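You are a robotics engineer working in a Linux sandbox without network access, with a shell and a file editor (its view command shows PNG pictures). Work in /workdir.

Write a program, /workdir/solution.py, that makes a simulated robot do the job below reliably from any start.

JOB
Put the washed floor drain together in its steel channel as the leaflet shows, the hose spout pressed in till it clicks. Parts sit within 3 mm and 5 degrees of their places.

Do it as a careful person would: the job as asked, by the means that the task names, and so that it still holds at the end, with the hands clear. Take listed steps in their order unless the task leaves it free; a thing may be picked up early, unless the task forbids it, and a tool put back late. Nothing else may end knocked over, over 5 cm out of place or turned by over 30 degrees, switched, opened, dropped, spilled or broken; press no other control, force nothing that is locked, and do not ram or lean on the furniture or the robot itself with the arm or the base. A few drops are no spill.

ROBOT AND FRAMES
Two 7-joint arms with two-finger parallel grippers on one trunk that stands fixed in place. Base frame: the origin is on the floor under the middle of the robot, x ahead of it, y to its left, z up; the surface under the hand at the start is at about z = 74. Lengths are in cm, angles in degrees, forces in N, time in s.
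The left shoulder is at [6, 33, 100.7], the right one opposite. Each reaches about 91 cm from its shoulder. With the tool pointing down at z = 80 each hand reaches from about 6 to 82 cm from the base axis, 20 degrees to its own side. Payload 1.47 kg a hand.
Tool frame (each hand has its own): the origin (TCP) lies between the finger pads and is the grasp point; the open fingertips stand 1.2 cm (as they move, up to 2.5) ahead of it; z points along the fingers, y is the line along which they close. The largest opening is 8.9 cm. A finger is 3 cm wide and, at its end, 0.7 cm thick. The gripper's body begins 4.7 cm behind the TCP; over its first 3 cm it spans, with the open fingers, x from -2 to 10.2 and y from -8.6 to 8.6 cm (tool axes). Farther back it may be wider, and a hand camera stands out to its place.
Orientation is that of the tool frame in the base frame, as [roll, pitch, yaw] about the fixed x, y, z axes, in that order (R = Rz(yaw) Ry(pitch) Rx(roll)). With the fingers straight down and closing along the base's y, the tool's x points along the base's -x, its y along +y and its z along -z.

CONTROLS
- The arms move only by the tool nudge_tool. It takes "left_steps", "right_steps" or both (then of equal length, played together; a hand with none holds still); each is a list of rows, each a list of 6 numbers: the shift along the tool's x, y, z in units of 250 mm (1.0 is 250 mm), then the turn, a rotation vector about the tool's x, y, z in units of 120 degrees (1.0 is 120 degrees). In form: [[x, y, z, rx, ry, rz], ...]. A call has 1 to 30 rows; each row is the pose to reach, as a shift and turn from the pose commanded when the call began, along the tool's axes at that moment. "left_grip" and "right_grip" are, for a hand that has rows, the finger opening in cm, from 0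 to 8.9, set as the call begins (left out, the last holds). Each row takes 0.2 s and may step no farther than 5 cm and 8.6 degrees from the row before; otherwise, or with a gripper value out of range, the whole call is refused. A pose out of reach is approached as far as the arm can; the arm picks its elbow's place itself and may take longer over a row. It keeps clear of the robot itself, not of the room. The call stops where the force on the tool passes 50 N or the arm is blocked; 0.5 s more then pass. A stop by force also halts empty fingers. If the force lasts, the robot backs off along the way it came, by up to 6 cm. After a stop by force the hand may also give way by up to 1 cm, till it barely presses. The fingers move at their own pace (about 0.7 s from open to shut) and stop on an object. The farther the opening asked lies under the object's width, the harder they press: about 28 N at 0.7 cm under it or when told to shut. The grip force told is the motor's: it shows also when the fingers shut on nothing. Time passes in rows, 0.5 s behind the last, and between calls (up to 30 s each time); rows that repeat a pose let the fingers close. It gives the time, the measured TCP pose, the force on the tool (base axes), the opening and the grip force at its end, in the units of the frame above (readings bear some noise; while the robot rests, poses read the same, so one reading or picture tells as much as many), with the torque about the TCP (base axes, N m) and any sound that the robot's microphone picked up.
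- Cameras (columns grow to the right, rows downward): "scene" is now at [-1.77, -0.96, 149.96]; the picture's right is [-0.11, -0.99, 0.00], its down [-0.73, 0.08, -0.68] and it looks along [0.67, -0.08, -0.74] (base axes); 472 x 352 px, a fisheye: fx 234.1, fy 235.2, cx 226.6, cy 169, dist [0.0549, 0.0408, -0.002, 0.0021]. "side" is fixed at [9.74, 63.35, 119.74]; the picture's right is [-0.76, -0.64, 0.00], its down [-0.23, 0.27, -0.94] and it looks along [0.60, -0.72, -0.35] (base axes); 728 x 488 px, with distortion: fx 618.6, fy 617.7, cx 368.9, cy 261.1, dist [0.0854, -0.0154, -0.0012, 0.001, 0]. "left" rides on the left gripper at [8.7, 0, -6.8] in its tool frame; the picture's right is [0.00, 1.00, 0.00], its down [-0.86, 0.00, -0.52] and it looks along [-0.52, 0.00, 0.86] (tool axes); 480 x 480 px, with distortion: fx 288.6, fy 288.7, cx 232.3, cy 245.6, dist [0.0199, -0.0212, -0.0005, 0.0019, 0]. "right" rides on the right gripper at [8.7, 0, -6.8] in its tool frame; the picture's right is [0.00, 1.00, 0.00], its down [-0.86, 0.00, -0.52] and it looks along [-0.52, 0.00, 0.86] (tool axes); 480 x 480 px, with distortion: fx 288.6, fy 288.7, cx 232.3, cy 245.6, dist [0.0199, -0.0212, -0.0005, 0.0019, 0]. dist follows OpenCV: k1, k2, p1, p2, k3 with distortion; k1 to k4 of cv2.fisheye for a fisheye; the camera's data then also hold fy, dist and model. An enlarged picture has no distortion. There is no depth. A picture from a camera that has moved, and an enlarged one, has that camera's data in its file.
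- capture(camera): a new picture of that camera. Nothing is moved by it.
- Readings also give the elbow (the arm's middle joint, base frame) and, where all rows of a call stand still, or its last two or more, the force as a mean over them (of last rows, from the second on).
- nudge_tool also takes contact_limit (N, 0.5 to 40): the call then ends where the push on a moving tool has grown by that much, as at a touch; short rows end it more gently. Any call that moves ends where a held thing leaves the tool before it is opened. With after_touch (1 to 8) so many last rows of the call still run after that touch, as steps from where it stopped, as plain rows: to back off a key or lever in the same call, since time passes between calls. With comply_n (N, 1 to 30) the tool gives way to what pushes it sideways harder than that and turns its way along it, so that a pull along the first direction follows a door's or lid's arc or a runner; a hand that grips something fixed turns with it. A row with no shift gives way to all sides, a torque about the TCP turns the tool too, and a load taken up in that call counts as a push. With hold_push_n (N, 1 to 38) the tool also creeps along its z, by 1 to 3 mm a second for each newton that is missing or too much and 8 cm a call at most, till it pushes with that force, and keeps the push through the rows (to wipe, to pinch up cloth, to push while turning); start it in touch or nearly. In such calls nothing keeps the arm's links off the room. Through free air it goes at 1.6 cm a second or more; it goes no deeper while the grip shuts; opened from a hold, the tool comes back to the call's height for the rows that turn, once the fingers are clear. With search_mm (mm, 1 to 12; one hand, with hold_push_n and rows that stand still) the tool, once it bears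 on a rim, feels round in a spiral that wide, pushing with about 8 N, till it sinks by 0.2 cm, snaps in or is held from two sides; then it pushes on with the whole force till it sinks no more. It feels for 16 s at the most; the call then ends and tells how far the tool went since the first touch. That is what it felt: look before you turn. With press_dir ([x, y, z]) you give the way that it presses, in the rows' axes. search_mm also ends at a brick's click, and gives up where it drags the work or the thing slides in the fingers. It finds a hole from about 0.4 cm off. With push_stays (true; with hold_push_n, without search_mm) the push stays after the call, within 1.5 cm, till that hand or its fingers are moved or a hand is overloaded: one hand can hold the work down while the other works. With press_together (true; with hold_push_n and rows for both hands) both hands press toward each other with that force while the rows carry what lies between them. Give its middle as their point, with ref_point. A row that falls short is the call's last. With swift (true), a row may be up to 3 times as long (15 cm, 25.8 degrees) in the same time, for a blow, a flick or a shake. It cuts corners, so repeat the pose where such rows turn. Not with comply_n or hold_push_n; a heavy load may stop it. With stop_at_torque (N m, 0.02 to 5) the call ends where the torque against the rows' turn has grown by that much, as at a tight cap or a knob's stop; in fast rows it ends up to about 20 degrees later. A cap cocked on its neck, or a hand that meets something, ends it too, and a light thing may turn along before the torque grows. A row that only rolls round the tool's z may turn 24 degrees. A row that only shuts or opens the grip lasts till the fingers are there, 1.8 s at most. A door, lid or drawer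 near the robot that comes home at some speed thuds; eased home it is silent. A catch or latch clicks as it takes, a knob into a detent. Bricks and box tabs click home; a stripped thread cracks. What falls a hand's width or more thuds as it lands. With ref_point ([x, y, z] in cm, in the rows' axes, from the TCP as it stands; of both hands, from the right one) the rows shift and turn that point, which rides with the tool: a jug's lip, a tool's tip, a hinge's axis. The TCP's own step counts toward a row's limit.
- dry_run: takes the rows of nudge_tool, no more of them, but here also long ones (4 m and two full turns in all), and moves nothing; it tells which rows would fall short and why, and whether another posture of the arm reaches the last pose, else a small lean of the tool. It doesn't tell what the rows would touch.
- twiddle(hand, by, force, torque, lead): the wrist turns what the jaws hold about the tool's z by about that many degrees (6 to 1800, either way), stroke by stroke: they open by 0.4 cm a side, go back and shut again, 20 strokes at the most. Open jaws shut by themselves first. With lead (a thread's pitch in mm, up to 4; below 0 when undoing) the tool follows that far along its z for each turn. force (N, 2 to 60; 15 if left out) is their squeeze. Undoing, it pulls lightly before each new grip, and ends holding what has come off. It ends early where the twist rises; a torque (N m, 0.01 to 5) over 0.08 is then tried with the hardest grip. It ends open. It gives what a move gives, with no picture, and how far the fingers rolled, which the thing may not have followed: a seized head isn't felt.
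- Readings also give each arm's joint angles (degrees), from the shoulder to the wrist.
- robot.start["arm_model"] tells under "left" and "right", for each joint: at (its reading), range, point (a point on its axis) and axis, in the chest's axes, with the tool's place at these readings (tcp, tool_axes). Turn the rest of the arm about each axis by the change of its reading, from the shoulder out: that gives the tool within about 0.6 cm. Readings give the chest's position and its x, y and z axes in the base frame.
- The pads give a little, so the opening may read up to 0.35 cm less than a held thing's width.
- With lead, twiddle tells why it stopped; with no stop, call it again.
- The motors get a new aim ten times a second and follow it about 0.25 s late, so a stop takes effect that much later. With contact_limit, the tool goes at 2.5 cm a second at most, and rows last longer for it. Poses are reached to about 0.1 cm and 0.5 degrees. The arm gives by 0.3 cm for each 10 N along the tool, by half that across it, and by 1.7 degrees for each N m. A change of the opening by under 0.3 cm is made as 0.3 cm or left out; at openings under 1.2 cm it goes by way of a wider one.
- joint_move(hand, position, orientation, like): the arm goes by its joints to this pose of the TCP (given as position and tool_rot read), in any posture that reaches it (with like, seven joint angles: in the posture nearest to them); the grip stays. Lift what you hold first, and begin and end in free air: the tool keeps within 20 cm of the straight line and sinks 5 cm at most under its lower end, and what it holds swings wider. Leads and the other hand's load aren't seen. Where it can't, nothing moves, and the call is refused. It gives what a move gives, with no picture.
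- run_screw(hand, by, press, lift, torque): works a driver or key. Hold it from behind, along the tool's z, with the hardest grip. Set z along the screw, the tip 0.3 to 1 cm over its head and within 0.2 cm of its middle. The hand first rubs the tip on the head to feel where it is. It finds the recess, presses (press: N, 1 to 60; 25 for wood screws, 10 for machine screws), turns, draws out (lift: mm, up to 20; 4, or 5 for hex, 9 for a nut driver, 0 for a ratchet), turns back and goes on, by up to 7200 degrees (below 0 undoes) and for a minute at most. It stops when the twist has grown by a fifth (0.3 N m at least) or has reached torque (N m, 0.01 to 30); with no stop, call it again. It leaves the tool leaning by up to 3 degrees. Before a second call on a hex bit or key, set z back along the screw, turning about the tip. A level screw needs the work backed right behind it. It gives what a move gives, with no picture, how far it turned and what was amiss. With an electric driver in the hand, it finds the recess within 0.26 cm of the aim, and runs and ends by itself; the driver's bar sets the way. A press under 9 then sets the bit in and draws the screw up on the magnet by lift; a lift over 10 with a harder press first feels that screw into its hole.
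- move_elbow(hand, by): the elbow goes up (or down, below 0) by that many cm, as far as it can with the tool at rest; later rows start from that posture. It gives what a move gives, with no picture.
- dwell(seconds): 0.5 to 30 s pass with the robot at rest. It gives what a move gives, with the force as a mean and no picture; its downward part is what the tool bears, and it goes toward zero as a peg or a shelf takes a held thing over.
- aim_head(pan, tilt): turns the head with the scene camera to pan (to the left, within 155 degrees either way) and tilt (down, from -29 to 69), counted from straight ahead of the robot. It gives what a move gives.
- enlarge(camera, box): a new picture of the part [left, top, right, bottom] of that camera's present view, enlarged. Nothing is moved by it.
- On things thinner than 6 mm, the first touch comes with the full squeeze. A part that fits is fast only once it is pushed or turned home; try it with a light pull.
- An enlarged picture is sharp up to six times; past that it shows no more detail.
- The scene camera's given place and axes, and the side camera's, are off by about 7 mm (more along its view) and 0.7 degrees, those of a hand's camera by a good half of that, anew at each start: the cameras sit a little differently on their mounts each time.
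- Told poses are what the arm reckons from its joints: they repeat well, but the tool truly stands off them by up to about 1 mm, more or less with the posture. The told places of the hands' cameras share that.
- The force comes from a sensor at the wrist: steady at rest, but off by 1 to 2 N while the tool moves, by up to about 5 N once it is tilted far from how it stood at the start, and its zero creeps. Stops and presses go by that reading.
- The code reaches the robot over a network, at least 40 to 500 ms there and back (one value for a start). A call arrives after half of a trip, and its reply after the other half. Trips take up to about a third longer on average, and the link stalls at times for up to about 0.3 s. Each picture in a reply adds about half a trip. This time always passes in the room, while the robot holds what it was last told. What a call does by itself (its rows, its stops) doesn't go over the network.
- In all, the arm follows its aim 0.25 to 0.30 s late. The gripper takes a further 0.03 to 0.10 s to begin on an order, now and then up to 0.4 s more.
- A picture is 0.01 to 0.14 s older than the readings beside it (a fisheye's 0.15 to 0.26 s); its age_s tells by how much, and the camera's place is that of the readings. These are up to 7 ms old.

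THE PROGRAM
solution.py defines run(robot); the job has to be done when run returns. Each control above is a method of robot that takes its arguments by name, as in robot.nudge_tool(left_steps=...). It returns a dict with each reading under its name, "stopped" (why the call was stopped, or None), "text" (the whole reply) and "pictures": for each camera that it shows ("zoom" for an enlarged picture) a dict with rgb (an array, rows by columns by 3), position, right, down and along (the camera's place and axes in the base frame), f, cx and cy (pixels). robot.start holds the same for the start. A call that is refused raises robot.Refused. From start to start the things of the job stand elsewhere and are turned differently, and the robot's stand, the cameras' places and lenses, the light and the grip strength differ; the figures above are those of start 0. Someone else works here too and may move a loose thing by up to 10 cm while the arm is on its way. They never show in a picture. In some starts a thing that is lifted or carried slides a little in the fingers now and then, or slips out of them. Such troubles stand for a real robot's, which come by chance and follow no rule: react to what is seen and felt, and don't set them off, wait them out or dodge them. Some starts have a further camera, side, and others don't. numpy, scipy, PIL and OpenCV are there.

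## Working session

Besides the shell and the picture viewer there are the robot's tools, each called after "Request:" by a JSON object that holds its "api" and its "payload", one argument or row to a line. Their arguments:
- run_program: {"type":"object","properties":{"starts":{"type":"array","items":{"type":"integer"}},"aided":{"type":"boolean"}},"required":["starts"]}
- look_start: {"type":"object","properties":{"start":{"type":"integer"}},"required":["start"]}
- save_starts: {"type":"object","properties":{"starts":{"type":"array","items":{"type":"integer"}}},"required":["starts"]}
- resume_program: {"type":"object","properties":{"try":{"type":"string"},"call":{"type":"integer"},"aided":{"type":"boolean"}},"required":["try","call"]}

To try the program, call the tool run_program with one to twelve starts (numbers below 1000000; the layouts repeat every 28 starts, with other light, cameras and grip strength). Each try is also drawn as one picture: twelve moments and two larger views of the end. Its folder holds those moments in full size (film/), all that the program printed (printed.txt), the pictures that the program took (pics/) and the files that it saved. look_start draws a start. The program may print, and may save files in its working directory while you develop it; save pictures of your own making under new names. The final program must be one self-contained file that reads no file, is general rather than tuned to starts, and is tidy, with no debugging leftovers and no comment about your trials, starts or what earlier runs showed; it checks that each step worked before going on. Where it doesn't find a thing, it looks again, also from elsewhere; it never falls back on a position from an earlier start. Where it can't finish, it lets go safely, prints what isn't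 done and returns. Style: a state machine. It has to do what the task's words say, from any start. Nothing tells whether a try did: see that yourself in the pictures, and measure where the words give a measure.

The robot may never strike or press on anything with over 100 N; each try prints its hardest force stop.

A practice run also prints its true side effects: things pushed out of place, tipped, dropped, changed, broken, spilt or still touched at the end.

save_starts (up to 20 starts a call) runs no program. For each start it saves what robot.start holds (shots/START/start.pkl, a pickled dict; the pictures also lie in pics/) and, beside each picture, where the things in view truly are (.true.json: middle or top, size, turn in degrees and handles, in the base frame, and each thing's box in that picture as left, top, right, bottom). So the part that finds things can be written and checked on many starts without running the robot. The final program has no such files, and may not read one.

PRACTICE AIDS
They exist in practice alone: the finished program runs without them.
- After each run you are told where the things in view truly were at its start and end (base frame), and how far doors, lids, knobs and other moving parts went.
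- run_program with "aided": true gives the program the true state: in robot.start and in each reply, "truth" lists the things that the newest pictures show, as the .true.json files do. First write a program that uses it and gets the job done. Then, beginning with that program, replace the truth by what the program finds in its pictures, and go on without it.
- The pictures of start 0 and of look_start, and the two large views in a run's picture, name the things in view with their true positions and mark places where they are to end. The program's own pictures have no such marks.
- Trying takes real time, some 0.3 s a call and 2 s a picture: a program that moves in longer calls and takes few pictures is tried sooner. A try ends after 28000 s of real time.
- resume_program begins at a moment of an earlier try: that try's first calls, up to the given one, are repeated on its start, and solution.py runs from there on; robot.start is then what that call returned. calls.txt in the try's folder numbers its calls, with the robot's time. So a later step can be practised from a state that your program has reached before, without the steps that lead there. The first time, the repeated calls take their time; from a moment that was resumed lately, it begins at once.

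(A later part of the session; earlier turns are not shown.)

Request:
{"api": "run_program", "payload": {
  "starts": [99,100,101,102,103,104,105,106,107,108,109,110]
}}

```text
start 99: the program ran to its end; ended at 931 s after 471 calls; force stops 0; side effects: none; picture: runs/071_start99/film.png
truly, at the start (base frame, cm): drain channel middle [43.6, -1.0, 79.3], turned 26.0 degrees; drain seal middle [59.2, 45.6, 75.2], turned -145.0 degrees; odour trap middle [51.9, 34.3, 76.7], turned -45.0 degrees; dip tube middle [67.7, 3.1, 76.4], turned 137.0 degrees; hair basket middle [65.9, 27.2, 75.4], turned 35.0 degrees; hair comb middle [44.8, -18.9, 75.1], turned -83.0 degrees; hair comb middle [44.1, -28.0, 75.1], turned -121.0 degrees; drain grate middle [70.7, -18.9, 75.0], turned -73.0 degrees; hose spout middle [53.2, -42.9, 75.8], turned -146.0 degrees
truly, at the end (base frame, cm): drain channel middle [43.6, -1.0, 79.3], turned 26.0 degrees; drain seal middle [43.7, -1.0, 78.9], turned 155.0 degrees; odour trap middle [43.7, -1.0, 78.4], turned -70.0 degrees; dip tube middle [43.6, -1.0, 79.4], turned 140.0 degrees; hair basket middle [43.7, -1.0, 82.5], turned 34.0 degrees; hair comb middle [35.8, -4.8, 82.6], turned -154.0 degrees; hair comb middle [51.6, 2.9, 82.6], turned -154.0 degrees; drain grate middle [43.7, -1.1, 85.0], turned 26.0 degrees; hose spout middle [43.7, -1.1, 87.7], turned -48.0 degrees
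The seal sits within 0.7 mm and 1.1 degrees of its place.
The odour trap sits within 0.8 mm and 1.3 degrees of its place.
The dip tube sits within 0.9 mm and 1.3 degrees of its place.
PICK: the hair basket is not where it was
The hair basket sits within 0.9 mm and 0.5 degrees of its place.
The hair comb sits within 0.8 mm and 0.7 degrees of its place.
The hair comb sits within 0.7 mm and 0.6 degrees of its place.
The grate sits within 0.9 mm and 0.4 degrees of its place.
The hose spout sits within 0.2 mm and 0.1 degrees of its place.
The drain is put together, and the hose spout has clicked.
real 1210 s, calls 471, pictures 142

start 100: the program ran to its end; ended at 1324 s after 549 calls; force stops 0; side effects: none; picture: runs/071_start100/film.png
truly, at the start (base frame, cm): drain channel middle [64.9, 8.1, 79.3], turned -91.0 degrees; drain seal middle [41.6, 10.4, 75.2], turned -109.0 degrees; odour trap middle [74.5, 49.3, 76.7], turned 120.0 degrees; dip tube middle [62.8, 36.6, 76.4], turned -112.0 degrees; hair basket middle [81.2, 11.9, 75.4], turned -62.0 degrees; hair comb middle [51.6, 0.3, 75.1], turned -110.0 degrees; hair comb middle [62.0, -41.3, 75.1], turned -94.0 degrees; drain grate middle [80.1, -12.0, 75.0], turned -83.0 degrees; hose spout middle [59.9, -23.2, 75.8], turned 21.0 degrees
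truly, at the end (base frame, cm): drain channel middle [64.9, 8.1, 79.3], turned -91.0 degrees; drain seal middle [64.9, 8.1, 78.9], turned -82.0 degrees; odour trap middle [64.9, 8.1, 78.3], turned -157.0 degrees; dip tube middle [64.9, 8.1, 79.4], turned -109.0 degrees; hair basket middle [64.9, 8.2, 82.4], turned -90.0 degrees; hair comb middle [65.0, 16.9, 82.6], turned -91.0 degrees; hair comb middle [64.8, -0.6, 82.6], turned -91.0 degrees; drain grate middle [64.9, 8.1, 85.0], turned -91.0 degrees; hose spout middle [64.9, 8.1, 87.7], turned -150.0 degrees
The seal sits within 0.7 mm and 0.4 degrees of its place.
SEAT: the odour trap has slipped out of the fingers
The odour trap sits within 0.8 mm and 0.8 degrees of its place.
The dip tube sits within 1.2 mm and 0.6 degrees of its place.
The hair basket sits within 0.7 mm and 0.2 degrees of its place.
The hair comb sits within 0.5 mm and 0.3 degrees of its place.
The hair comb sits within 0.7 mm and 0.4 degrees of its place.
PICK: the grate is not where it was
The grate sits within 0.7 mm and 0.3 degrees of its place.
HAND_OVER: the hose spout has slipped out of the fingers
PICK: the hose spout has slipped out of the fingers
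The hose spout sits within 0.6 mm and 0.2 degrees of its place.
The drain is put together, and the hose spout has clicked.
real 1540 s, calls 549, pictures 165

start 101: the program ran to its end; ended at 873 s after 402 calls; force stops 0; side effects: none; picture: runs/071_start101/film.png
truly, at the start (base frame, cm): drain channel middle [56.6, 0.0, 79.3], turned -177.0 degrees; drain seal middle [60.4, 32.7, 75.2], turned -26.0 degrees; odour trap middle [69.6, 28.3, 76.7], turned -153.0 degrees; dip tube middle [63.6, 18.3, 76.4], turned 71.0 degrees; hair basket middle [75.7, 11.8, 75.4], turned 62.0 degrees; hair comb middle [48.9, -13.3, 75.1], turned -62.0 degrees; hair comb middle [47.4, -42.9, 75.1], turned 5.0 degrees; drain grate middle [76.6, -37.9, 75.0], turned -90.0 degrees; hose spout middle [61.4, -29.1, 75.8], turned -155.0 degrees
truly, at the end (base frame, cm): drain channel middle [56.6, 0.0, 79.3], turned -177.0 degrees; drain seal middle [56.7, 0.0, 78.9], turned -87.0 degrees; odour trap middle [56.7, 0.0, 78.4], turned -172.0 degrees; dip tube middle [56.7, 0.0, 79.4], turned 76.0 degrees; hair basket middle [56.7, -0.1, 82.5], turned 59.0 degrees; hair comb middle [47.8, -0.5, 82.6], turned -177.0 degrees; hair comb middle [65.4, 0.3, 82.6], turned 3.0 degrees; drain grate middle [56.6, 0.0, 85.0], turned 3.0 degrees; hose spout middle [56.6, 0.0, 87.7], turned -73.0 degrees
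The seal sits within 0.5 mm and 0.8 degrees of its place.
The odour trap sits within 0.9 mm and 1.1 degrees of its place.
The dip tube sits within 1.2 mm and 0.8 degrees of its place.
The hair basket sits within 1.3 mm and 0.8 degrees of its place.
The hair comb sits within 0.9 mm and 0.6 degrees of its place.
The hair comb sits within 0.7 mm and 0.9 degrees of its place.
The grate sits within 0.5 mm and 0.5 degrees of its place.
The hose spout sits within 0.4 mm and 0.2 degrees of its place.
The drain is put together, and the hose spout has clicked.
real 1114 s, calls 402, pictures 124

start 102: the program ran to its end; ended at 837 s after 413 calls; force stops 0; side effects: none; picture: runs/071_start102/film.png
truly, at the start (base frame, cm): drain channel middle [50.2, -2.0, 79.3], turned 167.0 degrees; drain seal middle [70.6, 25.0, 75.2], turned -164.0 degrees; odour trap middle [65.8, 38.6, 76.7], turned 174.0 degrees; dip tube middle [55.4, 25.3, 76.4], turned -22.0 degrees; hair basket middle [53.8, 42.8, 75.4], turned 173.0 degrees; hair comb middle [69.9, 8.9, 75.1], turned 1.0 degrees; hair comb middle [54.5, -15.6, 75.1], turned -83.0 degrees; drain grate middle [75.1, -18.3, 75.0], turned -94.0 degrees; hose spout middle [42.4, -23.5, 75.8], turned 123.0 degrees
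truly, at the end (base frame, cm): drain channel middle [50.2, -2.0, 79.3], turned 167.0 degrees; drain seal middle [50.2, -2.1, 78.9], turned 114.0 degrees; odour trap middle [50.2, -2.1, 78.3], turned -176.0 degrees; dip tube middle [50.3, -2.1, 79.4], turned -15.0 degrees; hair basket middle [50.3, -2.0, 82.4], turned 171.0 degrees; hair comb middle [41.6, -0.1, 82.6], turned -13.0 degrees; hair comb middle [58.7, -4.1, 82.6], turned 167.0 degrees; drain grate middle [50.2, -2.1, 85.0], turned -13.0 degrees; hose spout middle [50.2, -2.1, 87.7], turned 76.0 degrees
The seal sits within 0.7 mm and 0.1 degrees of its place.
The odour trap sits within 0.5 mm and 0.3 degrees of its place.
The dip tube sits within 0.6 mm and 0.0 degrees of its place.
The hair basket sits within 0.9 mm and 0.4 degrees of its place.
The hair comb sits within 0.9 mm and 0.9 degrees of its place.
The hair comb sits within 1.2 mm and 1.1 degrees of its place.
The grate sits within 0.7 mm and 0.2 degrees of its place.
The hose spout sits within 0.2 mm and 0.2 degrees of its place.
The drain is put together, and the hose spout has clicked.
real 1095 s, calls 413, pictures 122

start 103: the program ran to its end; ended at 1008 s after 453 calls; force stops 0; side effects: none; picture: runs/071_start103/film.png
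truly, at the start (base frame, cm): drain channel middle [66.5, -10.3, 79.3], turned 122.0 degrees; drain seal middle [89.0, 8.9, 75.2], turned -95.0 degrees; odour trap middle [53.1, 34.4, 76.7], turned -66.0 degrees; dip tube middle [73.0, 10.1, 76.4], turned -79.0 degrees; hair basket middle [70.4, 23.2, 75.4], turned 112.0 degrees; hair comb middle [67.1, -32.5, 75.1], turned 71.0 degrees; hair comb middle [59.2, -48.0, 75.1], turned 32.0 degrees; drain grate middle [90.2, -44.2, 75.0], turned -151.0 degrees; hose spout middle [69.5, -44.7, 75.8], turned -34.0 degrees
truly, at the end (base frame, cm): drain channel middle [66.5, -10.3, 79.3], turned 122.0 degrees; drain seal middle [66.5, -10.3, 78.9], turned -40.0 degrees; odour trap middle [66.5, -10.3, 78.3], turned 13.0 degrees; dip tube middle [66.5, -10.3, 79.4], turned -78.0 degrees; hair basket middle [66.6, -10.3, 82.4], turned 115.0 degrees; hair comb middle [71.2, -17.8, 82.6], turned 122.0 degrees; hair comb middle [61.9, -2.9, 82.6], turned 122.0 degrees; drain grate middle [66.5, -10.3, 85.0], turned -58.0 degrees; hose spout middle [66.5, -10.3, 87.7], turned -90.0 degrees
The seal sits within 0.6 mm and 0.1 degrees of its place.
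The odour trap sits within 0.6 mm and 0.5 degrees of its place.
The dip tube sits within 0.5 mm and 0.4 degrees of its place.
The hair basket sits within 0.9 mm and 0.3 degrees of its place.
The hair comb sits within 0.9 mm and 0.3 degrees of its place.
The hair comb sits within 1.0 mm and 0.2 degrees of its place.
The grate sits within 0.5 mm and 0.1 degrees of its place.
The hose spout sits within 0.4 mm and 0.1 degrees of its place.
The drain is put together, and the hose spout has clicked.
real 1239 s, calls 453, pictures 136

start 104: the program ran to its end; ended at 952 s after 402 calls; force stops 0; side effects: none; picture: runs/071_start104/film.png
truly, at the start (base frame, cm): drain channel middle [50.6, -1.3, 79.3], turned -159.0 degrees; drain seal middle [66.4, 14.5, 75.2], turned 174.0 degrees; odour trap middle [84.7, 30.5, 76.7], turned -173.0 degrees; dip tube middle [78.1, 22.1, 76.4], turned 143.0 degrees; hair basket middle [49.7, 14.7, 75.4], turned 108.0 degrees; hair comb middle [76.0, -43.3, 75.1], turned 113.0 degrees; hair comb middle [59.7, -40.1, 75.1], turned 71.0 degrees; drain grate middle [75.3, -24.2, 75.0], turned 87.0 degrees; hose spout middle [62.3, -33.2, 75.8], turned -113.0 degrees
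truly, at the end (base frame, cm): drain channel middle [50.6, -1.3, 79.3], turned -159.0 degrees; drain seal middle [50.6, -1.3, 78.9], turned 152.0 degrees; odour trap middle [50.6, -1.3, 78.3], turned 109.0 degrees; dip tube middle [50.6, -1.2, 79.4], turned 144.0 degrees; hair basket middle [50.6, -1.2, 82.4], turned 110.0 degrees; hair comb middle [42.3, -4.4, 82.6], turned -159.0 degrees; hair comb middle [58.8, 1.9, 82.6], turned 21.0 degrees; drain grate middle [50.6, -1.3, 85.0], turned -159.0 degrees; hose spout middle [50.6, -1.3, 87.7], turned -69.0 degrees
The seal sits within 0.6 mm and 0.1 degrees of its place.
The odour trap sits within 0.5 mm and 0.5 degrees of its place.
The dip tube sits within 0.7 mm and 0.3 degrees of its place.
The hair basket sits within 1.1 mm and 0.5 degrees of its place.
The hair comb sits within 0.8 mm and 0.4 degrees of its place.
The hair comb sits within 0.7 mm and 0.9 degrees of its place.
The grate sits within 1.0 mm and 0.2 degrees of its place.
The hose spout sits within 0.4 mm and 0.1 degrees of its place.
The drain is put together, and the hose spout has clicked.
real 1168 s, calls 402, pictures 122

start 105: the program ran to its end; ended at 1076 s after 463 calls; force stops 0; side effects: none; picture: runs/071_start105/film.png
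truly, at the start (base frame, cm): drain channel middle [48.5, -9.6, 79.3], turned -122.0 degrees; drain seal middle [69.4, 5.1, 75.2], turned -17.0 degrees; odour trap middle [44.7, 20.8, 76.7], turned 149.0 degrees; dip tube middle [60.6, 17.4, 76.4], turned -17.0 degrees; hair basket middle [75.5, 35.4, 75.4], turned -1.0 degrees; hair comb middle [53.7, -28.5, 75.1], turned 95.0 degrees; hair comb middle [69.4, -7.6, 75.1], turned 47.0 degrees; drain grate middle [82.4, -31.3, 75.0], turned -2.0 degrees; hose spout middle [59.9, -44.5, 75.8], turned 160.0 degrees
truly, at the end (base frame, cm): drain channel middle [48.6, -9.6, 79.3], turned -122.0 degrees; drain seal middle [48.6, -9.7, 78.9], turned -40.0 degrees; odour trap middle [48.6, -9.6, 78.4], turned 106.0 degrees; dip tube middle [48.6, -9.6, 79.4], turned -18.0 degrees; hair basket middle [48.6, -9.5, 82.5], turned -18.0 degrees; hair comb middle [53.3, -2.1, 82.6], turned 58.0 degrees; hair comb middle [44.0, -17.1, 82.6], turned 58.0 degrees; drain grate middle [48.6, -9.6, 85.0], turned 58.0 degrees; hose spout middle [48.6, -9.6, 87.7], turned -63.0 degrees
PICK: the seal is not where it was
The seal sits within 0.7 mm and 0.1 degrees of its place.
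The odour trap sits within 0.3 mm and 0.5 degrees of its place.
The dip tube sits within 1.2 mm and 0.3 degrees of its place.
The hair basket sits within 1.4 mm and 0.7 degrees of its place.
The hair comb sits within 0.7 mm and 0.5 degrees of its place.
The hair comb sits within 0.6 mm and 0.7 degrees of its place.
The grate sits within 0.7 mm and 0.1 degrees of its place.
The hose spout sits within 0.2 mm and 0.1 degrees of its place.
The drain is put together, and the hose spout has clicked.
real 1268 s, calls 463, pictures 140

start 106: the program ran to its end; ended at 905 s after 452 calls; force stops 0; side effects: none; picture: runs/071_start106/film.png
truly, at the start (base frame, cm): drain channel middle [61.1, 10.8, 79.3], turned 4.0 degrees; drain seal middle [61.0, 25.4, 75.2], turned 45.0 degrees; odour trap middle [62.4, 40.4, 76.7], turned -18.0 degrees; dip tube middle [52.2, 40.9, 76.4], turned -33.0 degrees; hair basket middle [78.2, 27.7, 75.4], turned -110.0 degrees; hair comb middle [59.6, -12.7, 75.1], turned 45.0 degrees; hair comb middle [48.5, -37.9, 75.1], turned -4.0 degrees; drain grate middle [80.5, -30.8, 75.0], turned 21.0 degrees; hose spout middle [55.3, -26.1, 75.8], turned 175.0 degrees
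truly, at the end (base frame, cm): drain channel middle [61.1, 10.8, 79.3], turned 4.0 degrees; drain seal middle [61.2, 10.8, 78.9], turned -5.0 degrees; odour trap middle [61.2, 10.8, 78.3], turned 14.0 degrees; dip tube middle [61.2, 10.8, 79.4], turned -32.0 degrees; hair basket middle [61.2, 10.8, 82.4], turned -106.0 degrees; hair comb middle [52.3, 10.2, 82.6], turned -176.0 degrees; hair comb middle [69.9, 11.5, 82.6], turned 5.0 degrees; drain grate middle [61.2, 10.8, 85.0], turned 4.0 degrees; hose spout middle [61.2, 10.8, 87.7], turned 78.0 degrees
The seal sits within 0.5 mm and 0.6 degrees of its place.
The odour trap sits within 1.1 mm and 0.4 degrees of its place.
The dip tube sits within 0.6 mm and 0.6 degrees of its place.
The hair basket sits within 0.9 mm and 0.4 degrees of its place.
The hair comb sits within 1.5 mm and 1.7 degrees of its place.
The hair comb sits within 0.7 mm and 1.1 degrees of its place.
The grate sits within 1.4 mm and 0.2 degrees of its place.
HAND_OVER: the hose spout has slipped out of the fingers
The hose spout sits within 1.3 mm and 0.7 degrees of its place.
The drain is put together, and the hose spout has clicked.
real 1188 s, calls 452, pictures 136

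start 107: the program ran to its end; ended at 963 s after 448 calls; force stops 0; side effects: none; picture: runs/071_start107/film.png
truly, at the start (base frame, cm): drain channel middle [53.8, 1.7, 79.3], turned 24.0 degrees; drain seal middle [69.6, 40.6, 75.2], turned -69.0 degrees; odour trap middle [86.3, 33.0, 76.7], turned 54.0 degrees; dip tube middle [53.1, 29.8, 76.4], turned 147.0 degrees; hair basket middle [62.3, 22.2, 75.4], turned 109.0 degrees; hair comb middle [75.7, -32.6, 75.1], turned 159.0 degrees; hair comb middle [66.5, -19.5, 75.1], turned -129.0 degrees; drain grate middle [88.7, -35.1, 75.0], turned -78.0 degrees; hose spout middle [47.4, -36.1, 75.8], turned -151.0 degrees
truly, at the end (base frame, cm): drain channel middle [53.8, 1.7, 79.3], turned 24.0 degrees; drain seal middle [53.9, 1.7, 78.9], turned -122.0 degrees; odour trap middle [53.8, 1.7, 78.3], turned -21.0 degrees; dip tube middle [53.8, 1.7, 79.4], turned 151.0 degrees; hair basket middle [53.8, 1.7, 82.4], turned 109.0 degrees; hair comb middle [45.8, -1.9, 82.6], turned -156.0 degrees; hair comb middle [61.9, 5.3, 82.6], turned -156.0 degrees; drain grate middle [53.9, 1.7, 85.0], turned 24.0 degrees; hose spout middle [53.9, 1.7, 87.7], turned 114.0 degrees
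PICK: the seal has slipped out of the fingers
The seal sits within 0.6 mm and 0.1 degrees of its place.
The odour trap sits within 0.4 mm and 0.1 degrees of its place.
The dip tube sits within 0.6 mm and 0.3 degrees of its place.
The hair basket sits within 0.9 mm and 0.5 degrees of its place.
The hair comb sits within 1.0 mm and 0.8 degrees of its place.
The hair comb sits within 1.5 mm and 1.1 degrees of its place.
The grate sits within 0.6 mm and 0.3 degrees of its place.
HAND_OVER: the hose spout has slipped out of the fingers
The hose spout sits within 0.2 mm and 0.0 degrees of its place.
The drain is put together, and the hose spout has clicked.
real 1227 s, calls 448, pictures 141

start 108: the program ran to its end; ended at 953 s after 426 calls; force stops 0; side effects: none; picture: runs/071_start108/film.png
truly, at the start (base frame, cm): drain channel middle [62.7, 6.9, 79.3], turned 95.0 degrees; drain seal middle [68.1, 29.5, 75.2], turned 127.0 degrees; odour trap middle [75.3, 45.2, 76.7], turned 115.0 degrees; dip tube middle [43.0, 33.1, 76.4], turned -29.0 degrees; hair basket middle [77.7, 10.6, 75.4], turned -115.0 degrees; hair comb middle [61.5, -21.1, 75.1], turned 10.0 degrees; hair comb middle [63.0, -40.0, 75.1], turned -13.0 degrees; drain grate middle [78.9, -24.5, 75.0], turned -97.0 degrees; hose spout middle [52.6, -33.5, 75.8], turned 144.0 degrees
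truly, at the end (base frame, cm): drain channel middle [62.7, 6.9, 79.3], turned 95.0 degrees; drain seal middle [62.7, 6.9, 78.9], turned 131.0 degrees; odour trap middle [62.7, 6.9, 78.3], turned 107.0 degrees; dip tube middle [62.7, 6.9, 79.4], turned -23.0 degrees; hair basket middle [62.7, 6.9, 82.4], turned -82.0 degrees; hair comb middle [61.9, 15.6, 82.6], turned -85.0 degrees; hair comb middle [63.5, -1.9, 82.6], turned -85.0 degrees; drain grate middle [62.7, 6.9, 85.0], turned -85.0 degrees; hose spout middle [62.7, 6.9, 87.7], turned -68.0 degrees
The seal sits within 0.9 mm and 0.3 degrees of its place.
The odour trap sits within 0.8 mm and 0.2 degrees of its place.
The dip tube sits within 1.2 mm and 0.2 degrees of its place.
The hair basket sits within 0.9 mm and 0.4 degrees of its place.
The hair comb sits within 1.0 mm and 0.4 degrees of its place.
The hair comb sits within 1.0 mm and 0.4 degrees of its place.
The grate sits within 1.2 mm and 0.1 degrees of its place.
The hose spout sits within 0.4 mm and 0.3 degrees of its place.
The drain is put together, and the hose spout has clicked.
real 1200 s, calls 426, pictures 128

start 109: the program ran to its end; ended at 842 s after 408 calls; force stops 0; side effects: none; picture: runs/071_start109/film.png
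truly, at the start (base frame, cm): drain channel middle [49.8, 8.5, 79.3], turned -28.0 degrees; drain seal middle [74.3, 14.2, 75.2], turned 91.0 degrees; odour trap middle [72.5, 24.4, 76.7], turned 179.0 degrees; dip tube middle [78.9, 48.8, 76.4], turned 28.0 degrees; hair basket middle [59.2, 38.5, 75.4], turned -39.0 degrees; hair comb middle [65.6, -15.3, 75.1], turned 49.0 degrees; hair comb middle [51.5, -20.4, 75.1], turned 78.0 degrees; drain grate middle [83.8, -22.8, 75.0], turned -89.0 degrees; hose spout middle [66.0, -34.1, 75.8], turned 22.0 degrees
truly, at the end (base frame, cm): drain channel middle [49.8, 8.5, 79.3], turned -28.0 degrees; drain seal middle [49.8, 8.5, 78.9], turned 84.0 degrees; odour trap middle [49.9, 8.4, 78.4], turned -160.0 degrees; dip tube middle [49.9, 8.5, 79.4], turned 42.0 degrees; hair basket middle [49.9, 8.5, 82.5], turned -36.0 degrees; hair comb middle [57.6, 4.4, 82.6], turned 152.0 degrees; hair comb middle [42.0, 12.7, 82.6], turned 152.0 degrees; drain grate middle [49.8, 8.5, 85.0], turned -28.0 degrees; hose spout middle [49.8, 8.5, 87.7], turned -73.0 degrees
The seal sits within 0.7 mm and 0.4 degrees of its place.
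The odour trap sits within 1.0 mm and 0.4 degrees of its place.
The dip tube sits within 1.4 mm and 0.3 degrees of its place.
The hair basket sits within 1.2 mm and 0.7 degrees of its place.
The hair comb sits within 0.6 mm and 0.5 degrees of its place.
The hair comb sits within 0.9 mm and 0.5 degrees of its place.
The grate sits within 0.4 mm and 0.5 degrees of its place.
The hose spout sits within 0.6 mm and 0.3 degrees of its place.
The drain is put together, and the hose spout has clicked.
real 1114 s, calls 408, pictures 125

start 110: the program ran to its end; ended at 837 s after 402 calls; force stops 0; side effects: none; picture: runs/071_start110/film.png
truly, at the start (base frame, cm): drain channel middle [52.8, -7.2, 79.3], turned 168.0 degrees; drain seal middle [54.8, 6.7, 75.2], turned -175.0 degrees; odour trap middle [68.7, 13.6, 76.7], turned -170.0 degrees; dip tube middle [44.2, 27.2, 76.4], turned 9.0 degrees; hair basket middle [64.8, 34.7, 75.4], turned 119.0 degrees; hair comb middle [42.8, -27.9, 75.1], turned -35.0 degrees; hair comb middle [56.5, -28.0, 75.1], turned -92.0 degrees; drain grate middle [81.0, -31.0, 75.0], turned 69.0 degrees; hose spout middle [65.5, -46.0, 75.8], turned -32.0 degrees
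truly, at the end (base frame, cm): drain channel middle [52.8, -7.2, 79.3], turned 168.0 degrees; drain seal middle [52.8, -7.2, 78.9], turned -167.0 degrees; odour trap middle [52.8, -7.3, 78.3], turned 155.0 degrees; dip tube middle [52.8, -7.3, 79.4], turned 7.0 degrees; hair basket middle [52.8, -7.2, 82.4], turned 109.0 degrees; hair comb middle [44.2, -5.4, 82.6], turned -12.0 degrees; hair comb middle [61.4, -9.0, 82.6], turned -12.0 degrees; drain grate middle [52.9, -7.2, 85.0], turned 168.0 degrees; hose spout middle [52.9, -7.2, 87.7], turned -86.0 degrees
The seal sits within 0.5 mm and 0.2 degrees of its place.
The odour trap sits within 0.6 mm and 0.2 degrees of its place.
The dip tube sits within 0.4 mm and 0.2 degrees of its place.
The hair basket sits within 0.6 mm and 0.5 degrees of its place.
The hair comb sits within 0.8 mm and 0.9 degrees of its place.
The hair comb sits within 0.8 mm and 1.1 degrees of its place.
The grate sits within 1.0 mm and 0.4 degrees of its place.
The hose spout sits within 0.2 mm and 0.1 degrees of its place.
The drain is put together, and the hose spout has clicked.
real 1099 s, calls 402, pictures 122
```

```bash
cd /workdir; df -h . | tail -1; for r in runs/071_*; do echo "$(basename $r) surveys $(grep -c '^SURVEY' $r/log.txt) seats $(grep -c '^SEAT' $r/log.txt) descents $(grep -c 'L4.5' $r/log.txt) firm $(grep -c 'L11' $r/log.txt) presses $(grep -c '^PRESS' $r/log.txt) searches $(grep -c '^SEARCH' $r/log.txt) reviews $(grep -c '^REVIEW' $r/log.txt) thuds $(grep -c 'thud' $r/log.txt) | $(grep '^  table' $r/log.txt | sed 's/array//g' | cut -c26-200)"; done; grep -h 'heard' runs/071_*/log.txt | sed 's/.*heard/heard/; s/[0-9.]\+/N/g' | sort | uniq -c
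```

```text
/dev/vda        252G   17G   65G  21% /
071_start100 surveys 1 seats 9 descents 8 firm 3 presses 3 searches 4 reviews 1 thuds 2 |  [('left', ([-0.03,  0.2 , -0.43]), ([ 0.05,  0.29, -0.02]), ([ 0.15,  0.17, -0.03])), ('right', ([-0.34,  0.06, -0.83]), ([-0.28, -0.04,  0.27]), ([0., 0., 0.]))]
071_start101 surveys 1 seats 8 descents 8 firm 1 presses 2 searches 0 reviews 1 thuds 0 |  [('left', ([ 0.04, -0.05, -0.45]), ([-0.1 ,  0.05,  0.44]), ([-0.07,  0.11, -0.02])), ('right', ([-0.19, -0.26,  0.83]), ([-0.01,  0.19,  0.26]), ([0., 0., 0.]))]
071_start102 surveys 1 seats 8 descents 9 firm 0 presses 2 searches 0 reviews 1 thuds 0 |  [('left', ([-0.26,  0.51, -0.37]), ([-0.68,  0.02, -0.01]), ([-0.01,  0.02, -0.01])), ('right', ([ 0.13, -0.04,  0.67]), ([-0.09, -0.14,  0.22]), ([0., 0., 0.]))]
071_start103 surveys 1 seats 10 descents 12 firm 4 presses 2 searches 0 reviews 1 thuds 0 | [('left', ([ 0.01,  0.03, -0.39]), ([-0.44, -0.11, -0.44]), ([-0.11,  0.05,  0.03])), ('right', ([ 0.16, -0.14, -0.28]), ([ 0.06,  0.17, -0.07]), ([0., 0., 0.]))]
071_start104 surveys 1 seats 8 descents 9 firm 0 presses 2 searches 0 reviews 1 thuds 0 |  [('left', ([ 0.07,  0.41, -0.23]), ([ 0.22,  0.13, -0.22]), ([-0.14, -0.08,  0.11])), ('right', ([-0.28,  0.18,  0.48]), ([-0.09, -0.27,  0.18]), ([0., 0., 0.]))]
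071_start105 surveys 1 seats 8 descents 12 firm 5 presses 3 searches 1 reviews 1 thuds 0 |  [('left', ([ 0.39, -0.02,  0.15]), ([-0.07, -0.07, -0.65]), ([-0.08,  0.04,  0.05])), ('right', ([ 0.28, -0.01, -0.88]), ([-0.5 ,  0.14,  0.05]), ([0., 0., 0.]))]
071_start106 surveys 1 seats 8 descents 8 firm 1 presses 3 searches 1 reviews 1 thuds 1 |  [('left', ([ 0.04, -0.06, -0.39]), ([ 0.06, -0.02,  0.18]), ([ 0.08, -0.13, -0.09])), ('right', ([-0.52,  0.18, -0.14]), ([-0.53, -0.26,  0.35]), ([0., 0., 0.]))]
071_start107 surveys 1 seats 8 descents 9 firm 0 presses 2 searches 3 reviews 1 thuds 1 |  [('left', ([ 0.35,  0.14, -0.11]), ([-0.31, -0.08,  0.49]), ([-0.02, -0.07, -0.03])), ('right', ([ 0.12,  0.1 , -0.25]), ([0.52, 0.3 , 0.06]), ([0., 0., 0.]))]
071_start108 surveys 1 seats 8 descents 9 firm 1 presses 4 searches 0 reviews 1 thuds 0 |  [('left', ([ 0.03, -0.15, -0.23]), ([-0.11,  0.28, -0.11]), ([ 0.03,  0.11, -0.01])), ('right', ([ 0.02,  0.4 , -1.34]), ([-0.45,  0.09, -0.34]), ([0., 0., 0.]))]
071_start109 surveys 1 seats 8 descents 8 firm 2 presses 3 searches 0 reviews 1 thuds 0 |  [('left', ([ 0.11,  0.07, -0.44]), ([-0.13,  0.03,  0.31]), ([0.01, 0.06, 0.02])), ('right', ([0.26, 0.17, 0.25]), ([ 0.41, -0.32, -0.16]), ([0., 0., 0.]))]
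071_start110 surveys 1 seats 8 descents 8 firm 3 presses 2 searches 0 reviews 1 thuds 0 |  [('left', ([ 0.3 , -0.07, -0.09]), ([-0.  , -0.01,  0.03]), ([-0.07,  0.03,  0.01])), ('right', ([-0.16,  0.3 , -0.29]), ([ 0.04,  0.08, -0.24]), ([0., 0., 0.]))]
071_start99 surveys 3 seats 9 descents 11 firm 3 presses 2 searches 1 reviews 1 thuds 0 |  [('left', ([ 0.12, -0.1 , -0.16]), ([-0.1 ,  0.14,  0.01]), ([ 0.12,  0.07, -0.1 ])), ('right', ([-0.19, -0.45, -0.62]), ([ 0.13,  0.03, -0.08]), ([0., 0., 0.]))]
     12 heard: snap
      4 heard: thud
```

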